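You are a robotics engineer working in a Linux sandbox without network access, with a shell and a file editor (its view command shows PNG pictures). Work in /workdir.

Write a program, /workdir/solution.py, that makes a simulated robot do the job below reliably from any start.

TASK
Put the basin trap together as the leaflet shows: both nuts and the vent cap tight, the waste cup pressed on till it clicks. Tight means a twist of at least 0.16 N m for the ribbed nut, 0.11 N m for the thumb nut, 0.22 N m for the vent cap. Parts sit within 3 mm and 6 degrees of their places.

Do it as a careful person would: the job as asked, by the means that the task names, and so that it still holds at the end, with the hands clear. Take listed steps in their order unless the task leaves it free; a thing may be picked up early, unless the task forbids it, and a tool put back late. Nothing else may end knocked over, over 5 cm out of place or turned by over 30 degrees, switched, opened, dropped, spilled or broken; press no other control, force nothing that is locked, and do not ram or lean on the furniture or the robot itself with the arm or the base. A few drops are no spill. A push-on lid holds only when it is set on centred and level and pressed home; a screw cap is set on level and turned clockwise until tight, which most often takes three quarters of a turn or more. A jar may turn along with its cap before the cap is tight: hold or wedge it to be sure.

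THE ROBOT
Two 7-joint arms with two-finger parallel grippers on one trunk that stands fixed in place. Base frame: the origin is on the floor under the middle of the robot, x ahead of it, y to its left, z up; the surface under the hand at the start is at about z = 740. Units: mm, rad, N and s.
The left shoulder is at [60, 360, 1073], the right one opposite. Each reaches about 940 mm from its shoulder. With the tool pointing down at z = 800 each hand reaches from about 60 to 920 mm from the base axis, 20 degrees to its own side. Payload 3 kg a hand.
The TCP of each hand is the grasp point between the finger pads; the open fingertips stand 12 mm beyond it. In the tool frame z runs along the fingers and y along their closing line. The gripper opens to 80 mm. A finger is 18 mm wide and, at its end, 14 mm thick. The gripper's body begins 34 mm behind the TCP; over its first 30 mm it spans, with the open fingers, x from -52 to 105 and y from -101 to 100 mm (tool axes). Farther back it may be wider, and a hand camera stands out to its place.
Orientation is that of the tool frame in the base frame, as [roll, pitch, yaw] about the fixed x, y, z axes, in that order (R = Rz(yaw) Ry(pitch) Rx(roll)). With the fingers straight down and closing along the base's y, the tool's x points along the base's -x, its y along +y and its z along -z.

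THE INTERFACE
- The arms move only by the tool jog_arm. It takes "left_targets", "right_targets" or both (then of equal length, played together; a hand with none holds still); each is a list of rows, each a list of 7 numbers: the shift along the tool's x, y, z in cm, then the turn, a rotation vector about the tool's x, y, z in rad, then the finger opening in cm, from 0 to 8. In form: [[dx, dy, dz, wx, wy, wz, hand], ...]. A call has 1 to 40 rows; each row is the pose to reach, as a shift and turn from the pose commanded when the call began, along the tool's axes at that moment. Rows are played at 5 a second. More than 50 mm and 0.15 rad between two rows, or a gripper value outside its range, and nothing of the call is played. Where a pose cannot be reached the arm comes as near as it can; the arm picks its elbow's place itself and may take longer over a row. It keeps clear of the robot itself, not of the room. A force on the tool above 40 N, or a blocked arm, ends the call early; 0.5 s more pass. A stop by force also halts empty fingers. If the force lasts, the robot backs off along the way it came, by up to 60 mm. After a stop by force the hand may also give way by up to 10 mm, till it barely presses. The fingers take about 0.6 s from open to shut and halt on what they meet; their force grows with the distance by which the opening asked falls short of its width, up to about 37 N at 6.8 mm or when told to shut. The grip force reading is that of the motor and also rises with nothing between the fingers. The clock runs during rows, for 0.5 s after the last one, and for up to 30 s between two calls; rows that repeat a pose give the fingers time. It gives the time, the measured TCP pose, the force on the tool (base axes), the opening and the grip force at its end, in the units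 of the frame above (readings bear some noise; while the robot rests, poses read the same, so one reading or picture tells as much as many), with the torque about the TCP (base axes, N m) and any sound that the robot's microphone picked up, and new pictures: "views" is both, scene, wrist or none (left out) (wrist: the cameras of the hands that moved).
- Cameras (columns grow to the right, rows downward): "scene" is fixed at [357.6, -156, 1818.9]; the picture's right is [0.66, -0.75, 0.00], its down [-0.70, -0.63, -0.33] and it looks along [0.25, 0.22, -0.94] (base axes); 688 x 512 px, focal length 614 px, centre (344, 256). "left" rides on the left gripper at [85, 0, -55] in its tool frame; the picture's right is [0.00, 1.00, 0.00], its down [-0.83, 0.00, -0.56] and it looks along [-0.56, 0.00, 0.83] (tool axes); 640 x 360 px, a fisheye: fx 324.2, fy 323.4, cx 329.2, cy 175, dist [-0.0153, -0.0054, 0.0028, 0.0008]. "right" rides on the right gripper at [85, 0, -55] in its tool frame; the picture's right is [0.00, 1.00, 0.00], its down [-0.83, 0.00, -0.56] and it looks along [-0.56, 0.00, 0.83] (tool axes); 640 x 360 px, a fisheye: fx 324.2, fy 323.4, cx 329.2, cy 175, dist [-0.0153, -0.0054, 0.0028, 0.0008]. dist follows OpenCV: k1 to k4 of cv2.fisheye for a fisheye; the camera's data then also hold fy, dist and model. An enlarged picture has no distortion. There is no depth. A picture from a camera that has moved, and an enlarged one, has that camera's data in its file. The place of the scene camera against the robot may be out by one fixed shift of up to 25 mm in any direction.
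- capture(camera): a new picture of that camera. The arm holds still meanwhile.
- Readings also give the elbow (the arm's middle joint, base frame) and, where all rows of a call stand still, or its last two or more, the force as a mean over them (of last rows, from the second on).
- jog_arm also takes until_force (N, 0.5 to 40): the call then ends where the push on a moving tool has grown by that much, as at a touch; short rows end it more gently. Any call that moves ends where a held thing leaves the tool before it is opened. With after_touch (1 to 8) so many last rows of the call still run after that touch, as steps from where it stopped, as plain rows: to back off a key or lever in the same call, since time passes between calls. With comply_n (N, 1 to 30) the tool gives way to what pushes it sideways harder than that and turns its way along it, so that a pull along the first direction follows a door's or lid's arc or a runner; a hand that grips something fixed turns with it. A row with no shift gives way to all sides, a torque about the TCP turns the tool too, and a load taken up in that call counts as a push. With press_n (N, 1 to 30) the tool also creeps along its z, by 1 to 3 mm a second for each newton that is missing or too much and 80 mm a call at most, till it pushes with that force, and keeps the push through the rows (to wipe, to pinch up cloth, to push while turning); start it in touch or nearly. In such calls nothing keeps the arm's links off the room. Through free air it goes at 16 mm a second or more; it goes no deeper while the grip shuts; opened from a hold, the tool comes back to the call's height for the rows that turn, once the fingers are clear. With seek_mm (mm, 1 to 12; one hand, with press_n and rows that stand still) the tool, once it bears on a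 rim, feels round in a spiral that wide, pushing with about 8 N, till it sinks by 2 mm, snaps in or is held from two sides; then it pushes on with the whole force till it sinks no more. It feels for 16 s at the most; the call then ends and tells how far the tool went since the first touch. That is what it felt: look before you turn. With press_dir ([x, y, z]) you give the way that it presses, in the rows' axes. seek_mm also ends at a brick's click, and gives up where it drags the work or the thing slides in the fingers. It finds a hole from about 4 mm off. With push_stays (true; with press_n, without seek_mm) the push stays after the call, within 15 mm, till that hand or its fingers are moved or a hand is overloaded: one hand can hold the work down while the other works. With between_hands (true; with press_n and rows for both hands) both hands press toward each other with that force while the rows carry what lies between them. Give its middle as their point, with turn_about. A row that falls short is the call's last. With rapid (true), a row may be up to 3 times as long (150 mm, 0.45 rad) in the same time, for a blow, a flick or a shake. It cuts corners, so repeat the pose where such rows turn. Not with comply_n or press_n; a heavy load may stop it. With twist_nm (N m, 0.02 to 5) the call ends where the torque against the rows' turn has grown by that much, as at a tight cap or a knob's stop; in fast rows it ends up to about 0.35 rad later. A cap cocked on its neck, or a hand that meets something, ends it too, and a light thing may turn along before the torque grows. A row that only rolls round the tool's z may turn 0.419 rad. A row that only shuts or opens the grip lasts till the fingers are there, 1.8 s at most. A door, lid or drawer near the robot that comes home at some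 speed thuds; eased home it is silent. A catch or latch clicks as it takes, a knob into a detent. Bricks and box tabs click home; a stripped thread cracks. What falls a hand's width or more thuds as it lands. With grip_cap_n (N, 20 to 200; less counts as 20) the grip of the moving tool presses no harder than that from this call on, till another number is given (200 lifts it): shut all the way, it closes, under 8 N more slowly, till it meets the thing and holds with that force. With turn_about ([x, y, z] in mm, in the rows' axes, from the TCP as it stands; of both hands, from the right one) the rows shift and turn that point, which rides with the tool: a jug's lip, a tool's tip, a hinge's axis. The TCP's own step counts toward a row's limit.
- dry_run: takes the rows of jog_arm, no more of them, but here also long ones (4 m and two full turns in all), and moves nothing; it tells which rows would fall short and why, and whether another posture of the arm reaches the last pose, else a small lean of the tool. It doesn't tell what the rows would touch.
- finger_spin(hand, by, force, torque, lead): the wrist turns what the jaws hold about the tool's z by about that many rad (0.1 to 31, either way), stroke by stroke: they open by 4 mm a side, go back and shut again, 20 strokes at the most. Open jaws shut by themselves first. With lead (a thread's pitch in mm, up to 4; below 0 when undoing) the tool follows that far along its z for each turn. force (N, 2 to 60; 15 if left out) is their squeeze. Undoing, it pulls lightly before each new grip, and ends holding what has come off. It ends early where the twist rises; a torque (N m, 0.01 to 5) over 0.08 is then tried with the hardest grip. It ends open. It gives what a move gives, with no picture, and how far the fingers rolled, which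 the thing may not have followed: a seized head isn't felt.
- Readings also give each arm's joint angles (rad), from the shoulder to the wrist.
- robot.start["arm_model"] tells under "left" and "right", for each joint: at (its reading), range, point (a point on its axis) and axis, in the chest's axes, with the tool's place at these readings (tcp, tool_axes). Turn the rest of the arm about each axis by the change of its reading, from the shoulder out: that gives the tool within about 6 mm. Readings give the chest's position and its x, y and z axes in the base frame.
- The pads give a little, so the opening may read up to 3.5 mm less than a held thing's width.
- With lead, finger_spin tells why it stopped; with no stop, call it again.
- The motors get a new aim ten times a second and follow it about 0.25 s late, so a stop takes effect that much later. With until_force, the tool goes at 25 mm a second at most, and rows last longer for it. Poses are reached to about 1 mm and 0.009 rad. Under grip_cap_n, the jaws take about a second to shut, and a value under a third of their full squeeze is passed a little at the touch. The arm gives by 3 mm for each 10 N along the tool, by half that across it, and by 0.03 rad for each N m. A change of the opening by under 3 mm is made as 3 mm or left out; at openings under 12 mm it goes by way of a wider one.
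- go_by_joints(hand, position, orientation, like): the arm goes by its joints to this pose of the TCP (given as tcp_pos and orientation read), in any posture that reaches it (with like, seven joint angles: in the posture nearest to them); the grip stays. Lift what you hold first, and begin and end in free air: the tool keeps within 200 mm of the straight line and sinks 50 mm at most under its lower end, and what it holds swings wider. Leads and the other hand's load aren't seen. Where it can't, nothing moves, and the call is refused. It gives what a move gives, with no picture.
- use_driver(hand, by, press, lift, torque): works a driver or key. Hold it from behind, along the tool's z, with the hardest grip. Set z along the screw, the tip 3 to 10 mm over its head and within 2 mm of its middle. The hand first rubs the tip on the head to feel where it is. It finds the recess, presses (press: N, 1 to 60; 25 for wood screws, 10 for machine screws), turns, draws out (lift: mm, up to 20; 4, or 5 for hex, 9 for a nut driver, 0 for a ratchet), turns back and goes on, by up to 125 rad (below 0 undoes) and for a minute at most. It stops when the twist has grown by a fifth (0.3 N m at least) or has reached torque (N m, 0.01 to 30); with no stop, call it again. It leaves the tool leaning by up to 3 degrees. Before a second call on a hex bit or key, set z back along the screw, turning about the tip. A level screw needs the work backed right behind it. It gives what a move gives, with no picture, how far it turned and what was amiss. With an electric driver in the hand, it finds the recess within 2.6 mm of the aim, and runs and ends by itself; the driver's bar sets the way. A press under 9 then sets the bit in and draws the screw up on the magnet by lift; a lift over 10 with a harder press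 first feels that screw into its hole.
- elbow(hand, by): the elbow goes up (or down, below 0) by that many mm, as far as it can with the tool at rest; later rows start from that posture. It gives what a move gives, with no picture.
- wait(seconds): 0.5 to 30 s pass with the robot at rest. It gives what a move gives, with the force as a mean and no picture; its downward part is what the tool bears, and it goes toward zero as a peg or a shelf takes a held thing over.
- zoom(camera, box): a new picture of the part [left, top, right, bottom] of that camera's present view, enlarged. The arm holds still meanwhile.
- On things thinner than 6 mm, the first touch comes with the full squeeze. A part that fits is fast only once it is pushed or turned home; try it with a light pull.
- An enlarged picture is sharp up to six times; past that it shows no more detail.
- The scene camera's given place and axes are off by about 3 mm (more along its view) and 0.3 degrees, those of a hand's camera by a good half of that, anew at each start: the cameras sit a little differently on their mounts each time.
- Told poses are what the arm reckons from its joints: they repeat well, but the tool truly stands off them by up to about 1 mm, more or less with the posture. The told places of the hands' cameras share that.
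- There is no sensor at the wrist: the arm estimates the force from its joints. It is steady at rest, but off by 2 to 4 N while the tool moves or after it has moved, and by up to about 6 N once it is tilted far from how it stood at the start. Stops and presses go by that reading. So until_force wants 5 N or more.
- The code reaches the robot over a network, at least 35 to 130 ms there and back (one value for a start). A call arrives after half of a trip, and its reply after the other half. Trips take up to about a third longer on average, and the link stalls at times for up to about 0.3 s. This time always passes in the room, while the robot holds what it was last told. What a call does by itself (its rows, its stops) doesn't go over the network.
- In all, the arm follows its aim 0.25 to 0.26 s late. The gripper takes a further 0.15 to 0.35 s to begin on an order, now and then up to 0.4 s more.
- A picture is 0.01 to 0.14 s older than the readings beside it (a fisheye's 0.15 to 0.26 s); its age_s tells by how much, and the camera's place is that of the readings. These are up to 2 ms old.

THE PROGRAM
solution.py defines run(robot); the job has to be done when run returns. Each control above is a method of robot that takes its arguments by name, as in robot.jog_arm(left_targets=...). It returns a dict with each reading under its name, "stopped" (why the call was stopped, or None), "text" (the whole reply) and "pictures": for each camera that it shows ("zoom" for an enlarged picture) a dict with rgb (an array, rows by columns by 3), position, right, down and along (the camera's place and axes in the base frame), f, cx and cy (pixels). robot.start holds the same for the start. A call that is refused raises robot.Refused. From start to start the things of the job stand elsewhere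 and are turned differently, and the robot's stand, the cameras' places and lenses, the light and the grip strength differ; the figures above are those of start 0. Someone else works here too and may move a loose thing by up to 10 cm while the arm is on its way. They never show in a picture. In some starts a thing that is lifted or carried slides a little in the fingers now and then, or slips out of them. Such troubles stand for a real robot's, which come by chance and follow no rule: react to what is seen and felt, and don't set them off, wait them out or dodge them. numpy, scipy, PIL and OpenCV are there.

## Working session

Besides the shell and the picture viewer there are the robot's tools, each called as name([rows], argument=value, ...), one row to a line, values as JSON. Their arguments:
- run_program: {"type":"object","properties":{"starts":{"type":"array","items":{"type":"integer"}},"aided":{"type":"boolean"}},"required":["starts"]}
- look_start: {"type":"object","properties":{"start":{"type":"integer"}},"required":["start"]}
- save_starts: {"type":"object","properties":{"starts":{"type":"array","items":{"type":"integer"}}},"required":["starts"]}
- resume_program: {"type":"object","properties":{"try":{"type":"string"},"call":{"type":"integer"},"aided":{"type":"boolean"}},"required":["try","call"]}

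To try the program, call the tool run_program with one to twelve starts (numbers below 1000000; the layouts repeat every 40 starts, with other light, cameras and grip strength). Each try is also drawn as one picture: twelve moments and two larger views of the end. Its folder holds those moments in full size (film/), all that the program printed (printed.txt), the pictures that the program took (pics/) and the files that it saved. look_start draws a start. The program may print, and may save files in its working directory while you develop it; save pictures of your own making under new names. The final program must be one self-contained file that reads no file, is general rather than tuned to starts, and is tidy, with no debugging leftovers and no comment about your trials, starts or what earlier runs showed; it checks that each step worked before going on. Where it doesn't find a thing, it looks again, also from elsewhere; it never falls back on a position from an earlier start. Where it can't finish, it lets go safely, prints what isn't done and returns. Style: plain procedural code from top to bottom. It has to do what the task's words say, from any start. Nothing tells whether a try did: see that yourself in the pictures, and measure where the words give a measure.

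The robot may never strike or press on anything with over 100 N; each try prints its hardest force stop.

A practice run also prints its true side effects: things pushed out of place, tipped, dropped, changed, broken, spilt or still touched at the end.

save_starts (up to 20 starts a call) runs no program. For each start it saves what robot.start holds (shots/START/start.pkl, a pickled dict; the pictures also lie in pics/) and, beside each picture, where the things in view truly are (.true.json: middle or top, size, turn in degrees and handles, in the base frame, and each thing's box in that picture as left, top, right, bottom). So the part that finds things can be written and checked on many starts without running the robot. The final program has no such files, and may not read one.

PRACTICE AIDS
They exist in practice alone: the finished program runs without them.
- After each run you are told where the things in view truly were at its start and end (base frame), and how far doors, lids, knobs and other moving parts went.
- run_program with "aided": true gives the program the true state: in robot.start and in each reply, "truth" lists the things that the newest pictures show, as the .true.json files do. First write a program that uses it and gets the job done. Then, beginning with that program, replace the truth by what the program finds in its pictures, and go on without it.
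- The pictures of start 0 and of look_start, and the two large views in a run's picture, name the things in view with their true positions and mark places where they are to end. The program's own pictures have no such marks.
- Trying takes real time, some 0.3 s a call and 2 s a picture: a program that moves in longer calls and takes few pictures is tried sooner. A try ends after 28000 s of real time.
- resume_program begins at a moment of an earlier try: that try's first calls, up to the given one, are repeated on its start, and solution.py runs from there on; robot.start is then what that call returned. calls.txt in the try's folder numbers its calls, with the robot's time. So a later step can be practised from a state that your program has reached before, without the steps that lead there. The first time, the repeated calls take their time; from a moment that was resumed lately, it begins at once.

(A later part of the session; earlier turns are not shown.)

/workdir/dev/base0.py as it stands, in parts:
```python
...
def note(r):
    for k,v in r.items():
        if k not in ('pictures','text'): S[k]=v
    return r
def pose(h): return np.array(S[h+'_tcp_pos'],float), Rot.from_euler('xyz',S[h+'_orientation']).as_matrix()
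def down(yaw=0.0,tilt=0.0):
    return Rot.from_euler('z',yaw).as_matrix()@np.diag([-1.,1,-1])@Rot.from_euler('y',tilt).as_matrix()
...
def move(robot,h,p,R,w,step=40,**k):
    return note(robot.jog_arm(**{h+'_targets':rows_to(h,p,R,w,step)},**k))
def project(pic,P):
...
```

View /workdir/pics/a.png

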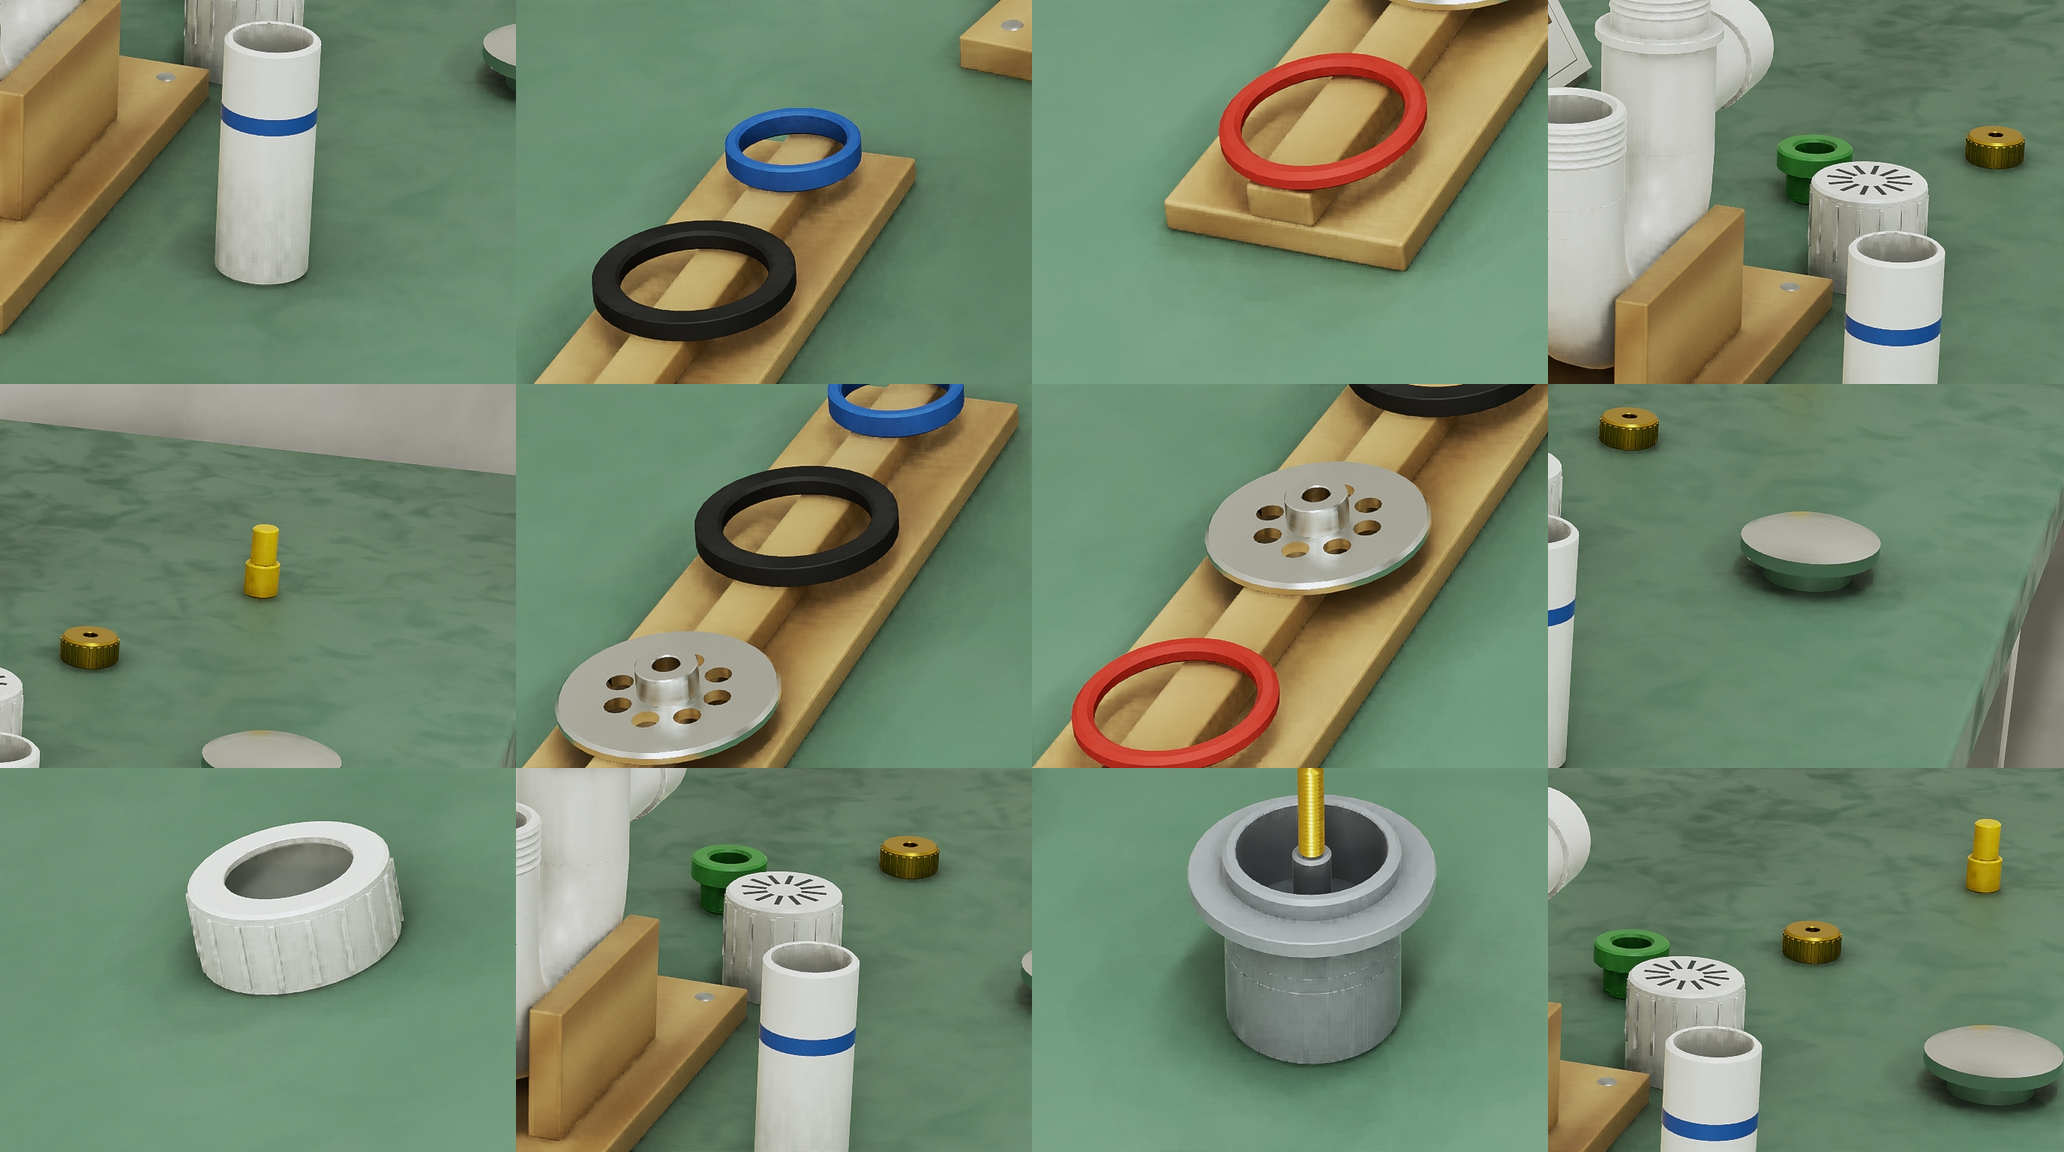

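View /workdir/pics/b.png

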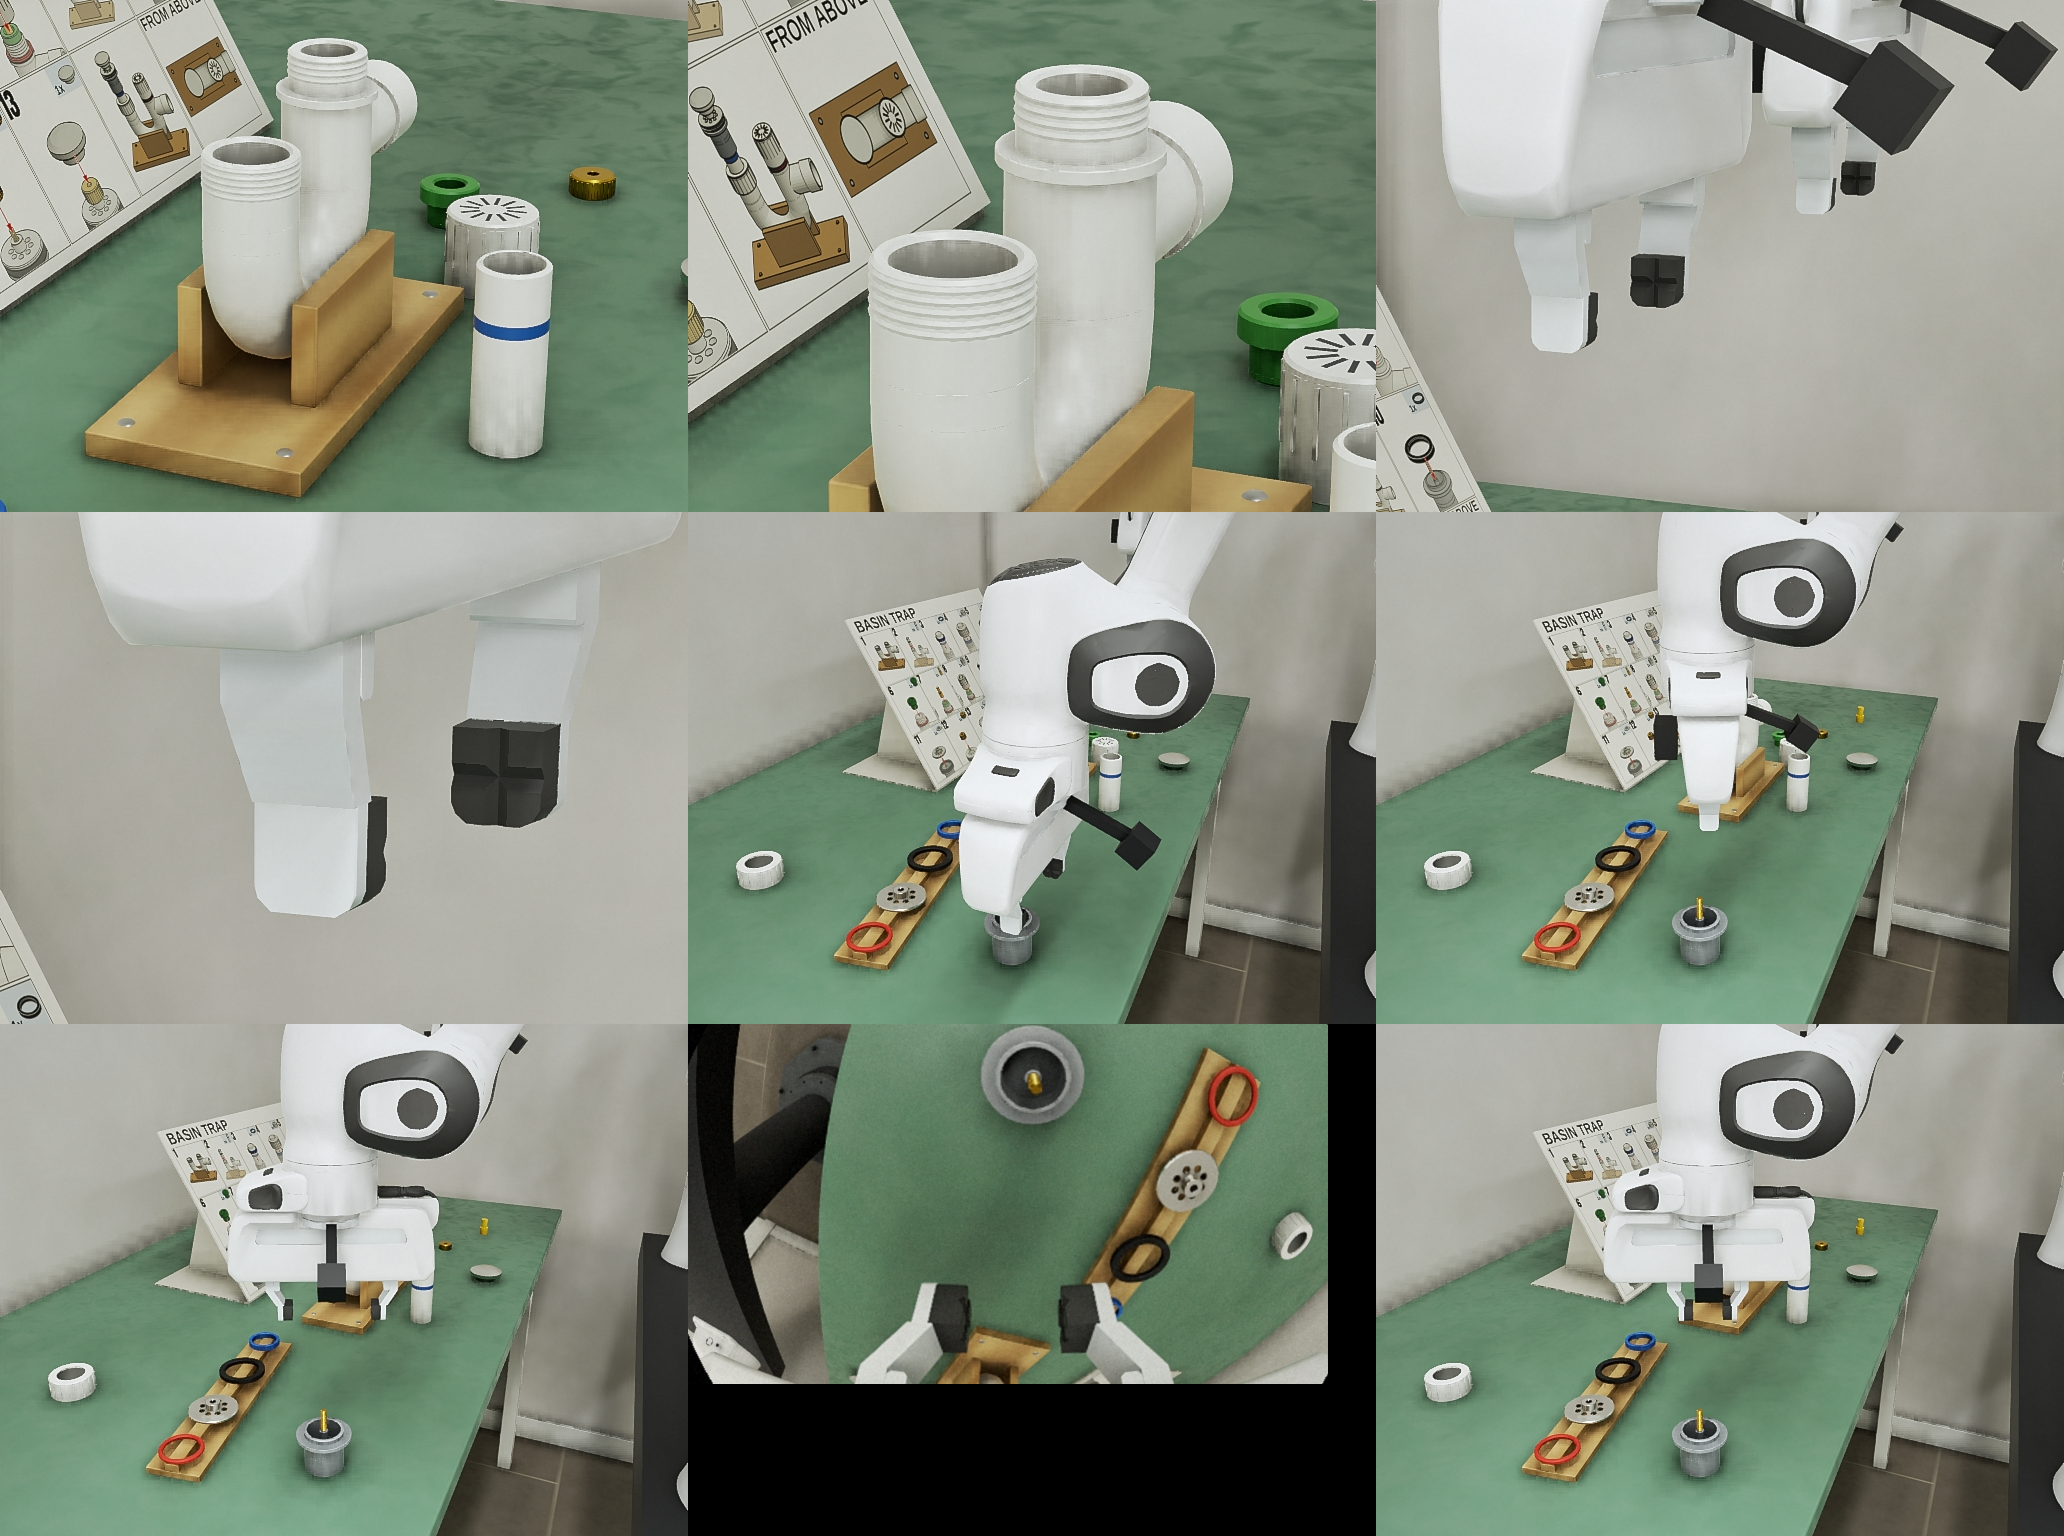

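```bash
cd /workdir; cat > dev/util.py <<'EOF'
import json, numpy as np, glob, os
from PIL import Image
def load(path):
    path=path.replace('.png','').replace('.json','')
    d=json.load(open(path+'.json'))
    d={k:(np.array(v) if isinstance(v,list) else v) for k,v in d.items()}
    d['rgb']=np.array(Image.open(path+'.png').convert('RGB'))
    return d
def montage(ims,out,cols,size=None):
    import cv2
    if size: ims=[cv2.resize(i,(size,int(i.shape[0]*size/i.shape[1])),interpolation=cv2.INTER_AREA) for i in ims]
    h=max(i.shape[0] for i in ims); w=max(i.shape[1] for i in ims)
    S=np.zeros((h*((len(ims)+cols-1)//cols),w*min(cols,len(ims)),3),np.uint8)
    for k,i in enumerate(ims): S[(k//cols)*h:(k//cols)*h+i.shape[0],(k%cols)*w:(k%cols)*w+i.shape[1]]=i if i.ndim==3 else i[...,None]
    Image.fromarray(S).save(out)
EOF
python3 - <<'EOF'
import sys; sys.path.insert(0,'dev')
from util import *
from base0 import project
R='runs/003_start11/pics/'
def ray(p,u,v):
    d=p['along']+(u-p['cx'])/p['f']*p['right']+(v-p['cy'])/p['f']*p['down']; return d
def at(p,u,v,z):
    d=ray(p,u,v); return p['position']+d*(z-p['position'][2])/d[2]
p=load(R+'013_zoom')
print('pipe top',at(p,514,263,825),'pipe foot',at(p,505,442,740))
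for uv in((86,458),(301,497),(463,305)): print(at(p,*uv,740))
for uv in((86,432),(301,470),(463,286),(126,423),(284,453),(430,294)): print(at(p,*uv,752))
for z in (850,860,870,880,890): print(z,at(p,251,152,z),at(p,328,49,z))
EOF
```

```text
pipe top [484.30479442  66.27148413 825.        ] pipe foot [484.06793812  66.70675504 740.        ]
[647.05040744 153.52678921 740.        ]
[547.70745668 150.30785421 740.        ]
[548.87416591 -73.54910296 740.        ]
[647.30985522 152.3302619  752.        ]
[548.3587176 149.039951  752.       ]
[548.08921457 -69.60366927 752.        ]
[635.22972637 137.48449511 752.        ]
[560.83607396 137.2126752  752.        ]
[559.93288612 -53.28283968 752.        ]
850 [615.51056387  44.20233074 850.        ] [ 641.54138789 -120.26184783  850.        ]
860 [604.40731199  70.66108572 860.        ] [629.67252354 -88.96591113 860.        ]
870 [593.30406011  97.1198407  870.        ] [617.80365919 -57.66997443 870.        ]
880 [582.20080823 123.57859568 880.        ] [605.93479484 -26.37403773 880.        ]
890 [571.09755636 150.03735065 890.        ] [594.06593049   4.92189897 890.        ]
```

```bash
cd /workdir; cat >> dev/base0.py <<'EOF'
def camera_now(robot,h):
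    st=robot.start; c=dict(st['pictures'][h])
    p0=np.array(st[h+'_tcp_pos']); R0=Rot.from_euler('xyz',st[h+'_orientation']).as_matrix()
    p,R=pose(h); M=R@R0.T
    c['position']=p+M@(c['position']-p0)
    for k in('right','down','along'): c[k]=M@c[k]
    return c
def zoom_on(robot,h,foot,r,ht,margin=1.15):
    a=np.linspace(0,2*np.pi,16)
    P=np.array([[foot[0]+r*np.cos(t),foot[1]+r*np.sin(t),foot[2]+z] for t in a for z in(0,ht)])
    uv=project(camera_now(robot,h),P); lo,hi=uv.min(0),uv.max(0); c=(lo+hi)/2; e=(hi-lo)/2*margin
    box=[max(0,int(c[0]-e[0])),max(0,int(c[1]-e[1])),min(640,int(c[0]+e[0])),min(360,int(c[1]+e[1]))]
    return note(robot.zoom(camera=h,box=box))['pictures']['zoom']
EOF
cat dev/base0.py > solution.py; cat >> solution.py <<'EOF'
def run(robot):
    note(robot.start)
    T={t['name']:(np.array([*t['centre'][:2],t['foot_top_z'][0]]),t['size'][0]/2,t['size'][2]) for t in robot.start['truth']}
    T['inlet']=(np.array([591,117,846.]),26,22); T['vent']=(np.array([591,26,862.]),28,27)
    move(robot,'right',[450,-400,1050],down(0),80)
    for h,names in (('left',['waste cup','red ring','strainer','black gasket','blue washer','ribbed nut','inlet pipe','inlet','vent']),('right',['valve float','thumb nut','valve seat','drain cover','vent cap'])):
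        for n in names:
            f,r,ht=T[n]; top=f+[0,0,ht]
            p,R=pose(h); move(robot,h,[p[0],p[1],960],R,80)
            move(robot,h,[top[0],top[1],960],down(0),80)
            near=25 if n!='vent cap' else 80
            move(robot,h,top+[0,0,near],down(0),80); zoom_on(robot,h,f,r,ht)
            move(robot,h,top+[35,0,130],down(0),80); zoom_on(robot,h,f,r,ht)
            move(robot,h,top+[0,20,130],down(-1.5),80); zoom_on(robot,h,f,r,ht)
            print(n)
        p,R=pose(h); move(robot,h,[p[0],p[1],1000],R,80)
        if h=='left':
            move(robot,h,[480,420,950],down(0.43-np.pi/2),80)
            sc=robot.start['pictures']['scene']
            for yaw in (0.43-np.pi/2,0.43,0.43+np.pi/2):
                move(robot,h,[480,420,950],down(yaw),80)
                u,v=project(sc,[480,420,1050])
                robot.zoom(camera='scene',box=[int(u-170),max(0,int(v-140)),int(u+170),int(v+125)])
EOF
```

```text
(no output)
```

run_program(starts=[11], aided=true)

```text
start 11: the program ran to its end; ended at 146 s after 122 calls; force stops 0; side effects: none; picture: runs/004_start11/film.png
truly, at the start (base frame, mm): inlet pipe middle [477.0, 97.0, 782.0], turned 162.0 degrees; blue washer middle [642.0, 287.0, 761.0], turned -81.0 degrees; red ring middle [606.0, 524.0, 759.0], turned -81.0 degrees; valve seat middle [586.0, -154.0, 752.0], turned -58.0 degrees; valve float middle [475.0, -352.0, 756.0], turned -26.0 degrees; black gasket middle [630.0, 364.0, 760.0], turned -81.0 degrees; strainer middle [617.0, 448.0, 762.0], turned -81.0 degrees; drain cover middle [420.0, -106.0, 751.0], turned -7.0 degrees; ribbed nut middle [817.0, 461.0, 753.0], turned 84.0 degrees; vent cap middle [538.0, -76.0, 761.0], turned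 -173.0 degrees; waste cup middle [469.0, 467.0, 774.0], turned -5.0 degrees; thumb nut middle [526.0, -230.0, 746.0], turned 77.0 degrees; ribbed board middle [624.0, 404.0, 748.0], turned -81.0 degrees; leaflet middle [837.0, -59.0, 873.0], turned -92.0 degrees
truly, at the end (base frame, mm): inlet pipe middle [477.0, 97.0, 782.0], turned 162.0 degrees; blue washer middle [642.0, 287.0, 761.0], turned -81.0 degrees; red ring middle [606.0, 524.0, 759.0], turned -81.0 degrees; valve seat middle [586.0, -154.0, 752.0], turned -58.0 degrees; valve float middle [475.0, -352.0, 756.0], turned -26.0 degrees; black gasket middle [630.0, 364.0, 760.0], turned -81.0 degrees; strainer middle [617.0, 448.0, 762.0], turned -81.0 degrees; drain cover middle [420.0, -106.0, 751.0], turned -7.0 degrees; ribbed nut middle [817.0, 461.0, 753.0], turned 84.0 degrees; vent cap middle [538.0, -76.0, 761.0], turned -173.0 degrees; waste cup middle [469.0, 467.0, 774.0], turned -5.0 degrees; thumb nut middle [526.0, -230.0, 746.0], turned 77.0 degrees; ribbed board middle [624.0, 404.0, 748.0], turned -81.0 degrees; leaflet middle [837.0, -59.0, 873.0], turned -92.0 degrees
waste cup
red ring
strainer
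black gasket
blue washer
ribbed nut
inlet pipe
inlet
vent
valve float
thumb nut
valve seat
drain cover
vent cap
```

```bash
cd /workdir; python3 - <<'EOF'
import sys; sys.path.insert(0,'dev')
from util import *
F=sorted(glob.glob('runs/004_start11/pics/*zoom.png')); print(len(F))
H=F[27:30]; F=F[:27]+F[30:]
montage([load(f)['rgb'] for f in F[0::3]],'pics/a.png',5,400)
montage([load(f)['rgb'] for f in H],'pics/b.png',3)
print([load(f)['f'] for f in F], [load(f)['f'] for f in H])
EOF
```

```text
45
[879.9, 1507.9, 1600.5, 1283.6, 2037.7, 2387.5, 1046.4, 1646.5, 2055.2, 1057.2, 1667.7, 2037.7, 1479.9, 2336.9, 2387.5, 1157.1, 1749.1, 2141.3, 1053.3, 2217.5, 2040.6, 1146.9, 1757.7, 2167.1, 1063.5, 1637.1, 1970.4, 2076.1, 2387.5, 2387.5, 2387.5, 2387.5, 2387.5, 1744.8, 2387.5, 2387.5, 1120.0, 1711.5, 2119.1, 1613.2, 1879.9, 2138.1] [1248.6, 1248.6, 1248.6]
```

View /workdir/pics/a.png

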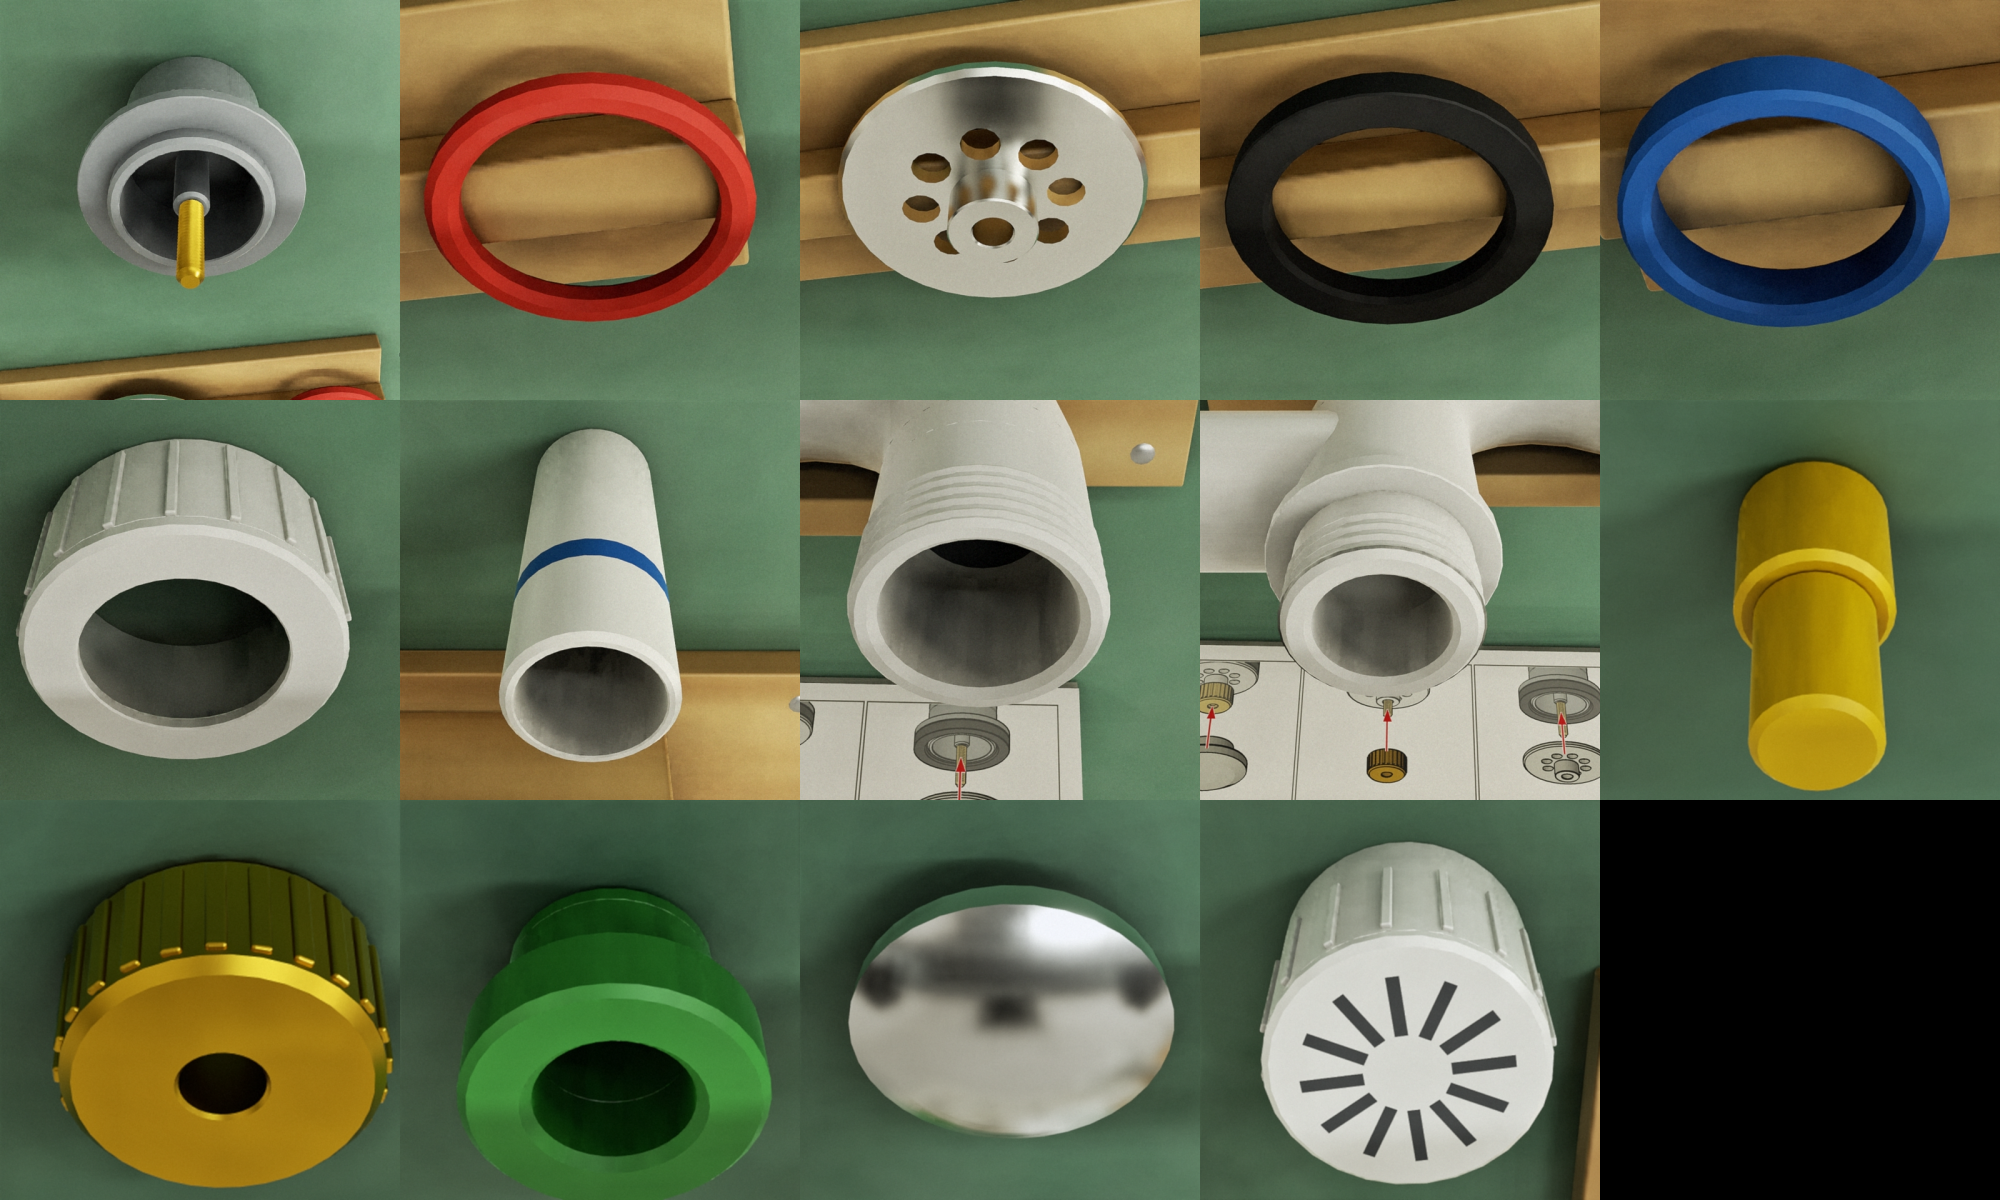

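View /workdir/pics/b.png

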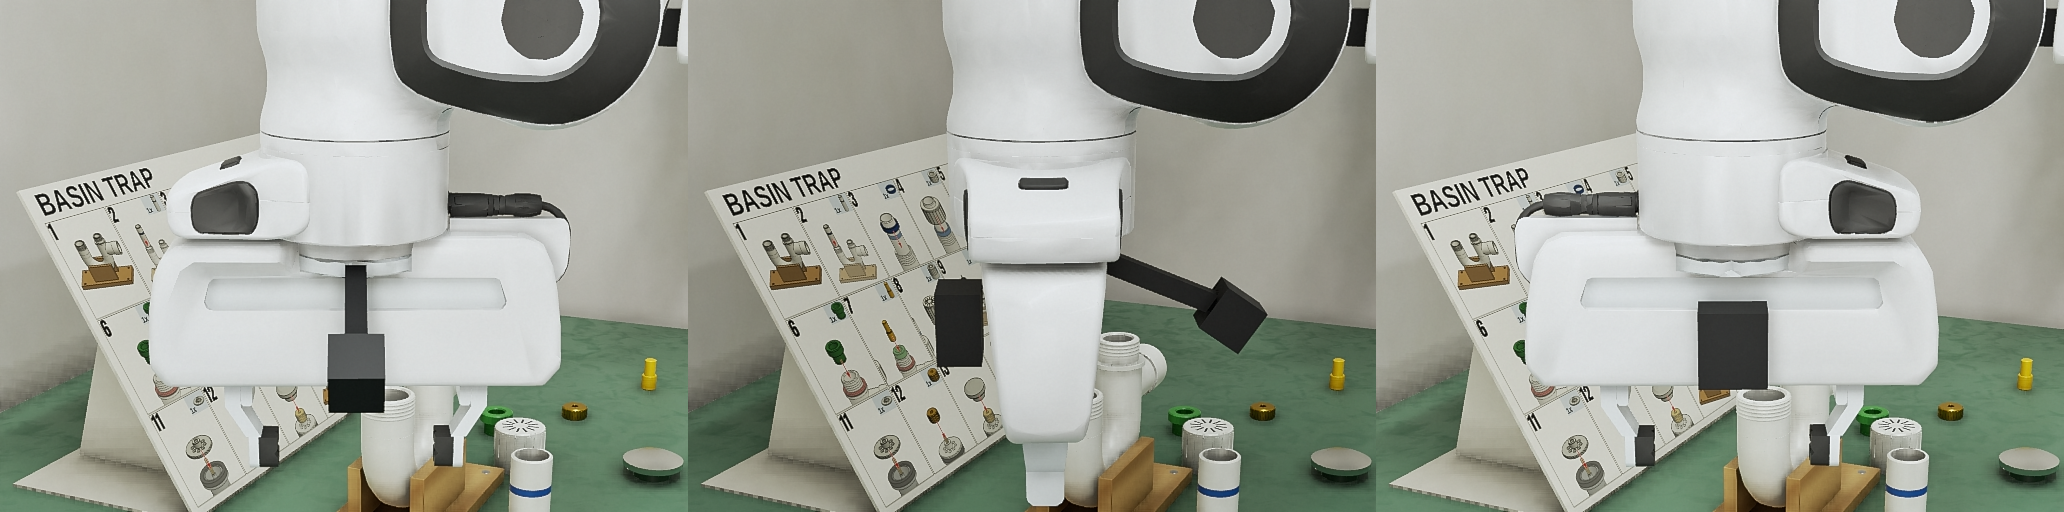

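```bash
cd /workdir
cat > dev/cal.py <<'EOF'
import sys; sys.path.insert(0,'dev')
from util import *
from base0 import project
import cv2
from scipy.optimize import least_squares
from scipy.ndimage import map_coordinates
F=sorted(glob.glob('runs/004_start11/pics/*zoom.png')); F=F[:27]+F[30:]
names=['cup','ring','strainer','gasket','washer','nut','pipe','inlet','vent','float','thumb','seat','cover','cap']
foot=dict(cup=(469,467,740),ring=(606,524,757),strainer=(617,448,757),gasket=(630,364,757),washer=(642,287,757),nut=(817,461,740),pipe=(477,97,740),inlet=(591,115,866),vent=(591,25,887),float=(475,-352,740),thumb=(526,-230,740),seat=(586,-154,740),cover=(420,-106,740),cap=(538,-76,740))
V={n:[load(f) for f in F[3*i:3*i+3]] for i,n in enumerate(names)}
def ring(ri,ro,h,ci,co): return [(ri+ci,0),(ro-co,0),(ro,co),(ro,h-co),(ro-co,h),(ri+ci,h),(ri,h-ci),(ri,ci)]
M=dict(
 ring=(ring,[18.5,23.5,4.5,1.2,1.2]), washer=(ring,[16.5,20.5,8,1.2,1.2]), gasket=(ring,[21,28.5,6,1.2,1.0]), pipe=(ring,[13.5,16,85,0.3,1.0]),
 thumb=(ring,[3.3,12,12,0.3,0.8]),
 strainer=(lambda ro,t,c,rb,h,ri,cb:[(ri,0),(ro,0),(ro,t-c),(ro-c,t),(rb,t),(rb,h-cb),(rb-cb,h),(ri,h)],[28.5,3,1,8,11,3.6,.5]),
 nut=(lambda ro,h,c,ri,t,rw:[(rw,0),(ro,0),(ro,h-c),(ro-c,h),(ri,h),(ri,h-t),(rw,h-t)],[25.3,25,1,16.5,2,21.5]),
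 cap=(lambda ro,h,c:[(0,0),(ro,0),(ro,h-c),(ro-c,h),(0,h)],[22.3,41,1.2]),
 float=(lambda r,h1,r2,h,c:[(0,0),(r-c,0),(r,c),(r,h1-c),(r-c,h1),(r2,h1),(r2,h-c),(r2-c,h),(0,h)],[8,16,6,33,0.8]),
 seat=(lambda ri,rs,h1,ro,h,ci,co:[(ri,0),(rs-1,0),(rs,1),(rs,h1),(ro,h1),(ro,h-co),(ro-co,h),(ri+ci,h),(ri,h-ci)],[8.5,11,15,16,23,1,1]),
 cover=(lambda ro,z0,z1:[(0,0),(16,0),(16,z0),(ro,z0),(ro,z1),(18,z1+(21-z1)*.556),(9,z1+(21-z1)*.889),(0,21)],[27,11,16]),
 cup=(lambda rb,z0,rf,z1,rs,z2,ri,c,rq,zq,h:[(0,0),(rb,0),(rb,z0),(rf,z0),(rf,z1),(rs,z1),(rs,z2-c),(rs-c,z2),(ri,z2),(ri,26),(rq,26),(rq,zq),(3,zq),(3,h-1),(2,h),(0,h)],[21,36,28.5,39,20.5,44,17,1,4.5,44.5,68]),
 inlet=(lambda ri,ro,ci,co:[(ri,-35),(ro,-35),(ro,-co),(ro-co,0),(ri+ci,0),(ri,-ci)],[16.5,21,1,1]),
 vent=(lambda ri,ro,ci,co,hn,rc,tc:[(ri,-45),(21,-45),(21,-hn-tc),(rc,-hn-tc),(rc,-hn),(ro,-hn),(ro,-co),(ro-co,0),(ri+ci,0),(ri,-ci)],[11.5,18,1,1,20,23.5,4]),
)
def samples(prof,eye,skip=()):
    prof=np.array(prof,float); z0=prof[:,1].min()
    occ=np.zeros((1000,400),np.uint8); cv2.fillPoly(occ,[np.round((prof-[0,z0-1])*10).astype(np.int32)],1); occ=cv2.erode(occ,np.ones((3,3),np.uint8))
    a=np.linspace(0,2*np.pi,96,endpoint=False); I=[];A=[];W=[]
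    for i,(r,z) in enumerate(prof):
        if r<1 or i in skip: continue
        P=np.c_[r*np.cos(a),r*np.sin(a),z+0*a]; d=eye-P; d/=np.linalg.norm(d,axis=1)[:,None]
        f=[]
        for e in (prof[i]-prof[i-1],prof[(i+1)%len(prof)]-prof[i]):
            e=e/np.linalg.norm(e); f.append((np.c_[e[1]*np.cos(a),e[1]*np.sin(a),-e[0]+0*a]*d).sum(1)>0)
        Q=P[:,None]+d[:,None]*np.arange(.3,90,.3)[None,:,None]
        hid=occ[np.clip(np.round((Q[...,2]-z0+1)*10).astype(int),0,999),np.clip(np.round(np.hypot(Q[...,0],Q[...,1])*10).astype(int),0,399)].any(1)
        ok=(f[0]|f[1])&~hid
        I+= [i]*ok.sum(); A+=list(a[ok]); W+=list((f[0]^f[1])[ok])
    return np.array(I),np.array(A),np.array(W)
def pts(prof,I,A,c):
    p=np.array(prof,float)[I]; return np.c_[p[:,0]*np.cos(A),p[:,0]*np.sin(A),p[:,1]]+c
def prof_grad(pic,uv,n,R):
    t=np.arange(-R-1,R+1.01,0.5); q=uv[:,None]+n[:,None]*t[None,:,None]
    v=cv2.remap(pic['s'],q[...,0].astype('f4'),q[...,1].astype('f4'),cv2.INTER_LINEAR,borderMode=cv2.BORDER_REPLICATE)
    return t[2:-2],np.linalg.norm(v[:,4:]-v[:,:-4],axis=2)
out=[];out2=[]
for n in (sys.argv[1:] or names):
    fn,par=M[n]; par0=np.array(par,float); par=par0.copy(); skip=(0,1) if n in('inlet','vent') else ((5,6) if n=='cover' else ())
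    C=[]
    for pic in V[n]:
        pic['s']=cv2.GaussianBlur(np.sqrt(pic['rgb'].astype('f4'))*16,(0,0),0.9)
        s=cv2.GaussianBlur(pic['s'],(0,0),1.5); gx=cv2.Sobel(s,-1,1,0)/8; gy=cv2.Sobel(s,-1,0,1)/8
        c=np.array(foot[n],float); I,A,W=samples(fn(*par),pic['position']-c,skip)
        P=pts(fn(*par),I,A,c); uv=project(pic,P); t=project(pic,pts(fn(*par),I,A+.01,c))-uv; nn=np.c_[t[:,1],-t[:,0]]/np.linalg.norm(t,axis=1)[:,None]
        G=np.array([(x,y,z) for x in np.arange(-6,6,.25) for y in np.arange(-6,6,.25) for z in ((0,) if n not in('inlet','vent') else (-2,0,2))])
        q=np.clip(np.round(project(pic,P[None]+G[:,None])-.5).astype(int),0,639)
        g=np.linalg.norm(gx[q[...,1],q[...,0]]*nn[None,:,0,None]+gy[q[...,1],q[...,0]]*nn[None,:,1,None],axis=2)
        C.append(c+G[np.argmax((np.sqrt(g)*np.where(W,1,.4)).sum(1))])
    C=np.array(C)
    for it,Rmm in enumerate([.9,.7,.6,.5,.4,.3,.3,.25,.25]):
        obs=[]
        for pic,c in zip(V[n],C):
            I,A,W=samples(fn(*par),pic['position']-c,skip)
            if it<2 and n not in('inlet','vent','cover'): I,A,W=I[W],A[W],W[W]
            uv=project(pic,pts(fn(*par),I,A,c)); t=project(pic,pts(fn(*par),I,A+.01,c))-uv; nn=np.c_[t[:,1],-t[:,0]]/np.linalg.norm(t,axis=1)[:,None]
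            sc=pic['f']/np.linalg.norm(pic['position']-c)
            t,g=prof_grad(pic,uv-.5,nn,max(2,round(Rmm*sc)))
            k=g.argmax(1); ok=(k>0)&(k<len(t)-1)&(g.max(1)>3); k=np.clip(k,1,len(t)-2); ar=np.arange(len(k))
            off=t[k]+.25*(g[ar,k-1]-g[ar,k+1])/np.minimum(g[ar,k-1]+g[ar,k+1]-2*g[ar,k],-1e-6)
            obs.append((I[ok],A[ok],(uv+nn*off[:,None])[ok],nn[ok],np.minimum(g.max(1)[ok]/12,1)*np.where(W[ok],1,.6)))
        def res(x):
            p=x[9:]; Cx=x[:9].reshape(3,3); r=[((project(pic,pts(fn(*p),I,A,c))-q)*nn).sum(1)*w for pic,c,(I,A,q,nn,w) in zip(V[n],Cx,obs)]
            return np.concatenate(r+[(p-par0)*1.0,np.repeat((Cx[:,2]-Cx[:,2].mean())*2,60),np.repeat((Cx[0]-Cx[1])*1,30)])
        s=least_squares(res,np.r_[C.ravel(),par],loss='soft_l1',f_scale=.5); C=s.x[:9].reshape(3,3); par=s.x[9:]
    print(n,np.round(par,2),'rms %.2f'%np.sqrt(np.mean(s.fun**2)),np.round(C-foot[n],2).tolist())
    for o,k in ((out,0),(out2,1)):
        pic=V[n][k]; im=pic['rgb'].copy(); I,A,W=samples(fn(*par),pic['position']-C[k],skip)
        for (u,v),w in zip(project(pic,pts(fn(*par),I,A,C[k])),W): cv2.circle(im,(int(u),int(v)),1,(255,0,255) if w else (0,255,255),-1)
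        o.append(im)
montage(out,'pics/a.png',4,500);montage(out2,'pics/b.png',4,500)
EOF
time python3 dev/cal.py
```

```text
cup [20.12 35.43 28.05 38.84 20.19 43.9  17.21  0.96  4.5  42.29 66.66] rms 0.47 [[-0.98, -2.32, 2.37], [-0.14, -1.39, 2.37], [-1.42, 0.33, 2.16]]
ring [18.27 23.03  4.91  1.29  1.29] rms 0.40 [[-1.67, -1.86, 1.79], [-1.47, -0.85, 1.76], [-1.88, 1.28, 1.81]]
strainer [ 2.786e+01  4.730e+00  3.240e+00  7.840e+00  1.021e+01  3.540e+00
 -1.000e-02] rms 0.50 [[-1.07, -1.63, 2.22], [-1.03, -1.41, 2.16], [-0.95, 0.54, 2.29]]
gasket [20.74 28.05  5.77  0.97  0.13] rms 0.42 [[-0.16, -1.83, 0.88], [-0.99, -0.76, 0.95], [-1.05, 0.12, 0.83]]
washer [16.63 20.8   8.02  1.02  0.81] rms 0.39 [[0.85, -2.04, -2.0], [0.97, -1.5, -1.87], [-1.5, -0.53, -2.22]]
nut [24.99 23.08  0.59 16.05  1.64 20.96] rms 0.59 [[-3.2, -2.57, 5.69], [-3.49, -1.57, 5.43], [-2.27, 2.92, 6.12]]
pipe [1.330e+01 1.588e+01 8.480e+01 1.000e-02 1.030e+00] rms 0.40 [[-0.69, -1.73, -0.45], [-0.9, -2.02, -0.5], [-1.48, -0.73, -0.37]]
inlet [16.26 20.69  1.51  1.02] rms 0.36 [[-2.95, -1.33, -0.3], [-1.76, -1.31, -0.34], [-2.63, 0.53, -0.29]]
vent [ 1.229e+01  1.769e+01  0.000e+00 -1.000e-02  1.639e+01  2.294e+01
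  7.100e+00] rms 0.44 [[-2.48, -2.04, -1.31], [-2.57, -1.15, -1.44], [-3.19, 0.51, -1.11]]
float [ 7.96 15.71  5.98 32.46  0.84] rms 0.45 [[1.05, 1.4, 3.79], [-0.21, 1.23, 3.78], [1.72, 0.36, 3.86]]
thumb [ 3.32 11.44 12.83  0.34 -0.  ] rms 0.81 [[0.02, 1.61, 2.17], [0.8, 1.32, 2.17], [1.63, 0.8, 2.12]]
seat [ 8.29 12.34 10.84 15.76 19.37  1.2   1.  ] rms 0.58 [[-1.54, 1.66, 9.69], [-1.11, 0.72, 9.42], [0.68, 2.72, 10.04]]
cover [26.78 11.   16.  ] rms 0.33 [[-0.4, 1.9, 3.07], [0.06, 1.32, 3.06], [1.49, 1.9, 3.05]]
cap [22.5  35.73  5.16] rms 0.53 [[-0.95, 1.44, 14.82], [0.06, 1.06, 14.77], [0.97, 2.27, 14.78]]
real	0m21.949s
user	0m25.968s
sys	0m2.048s
```

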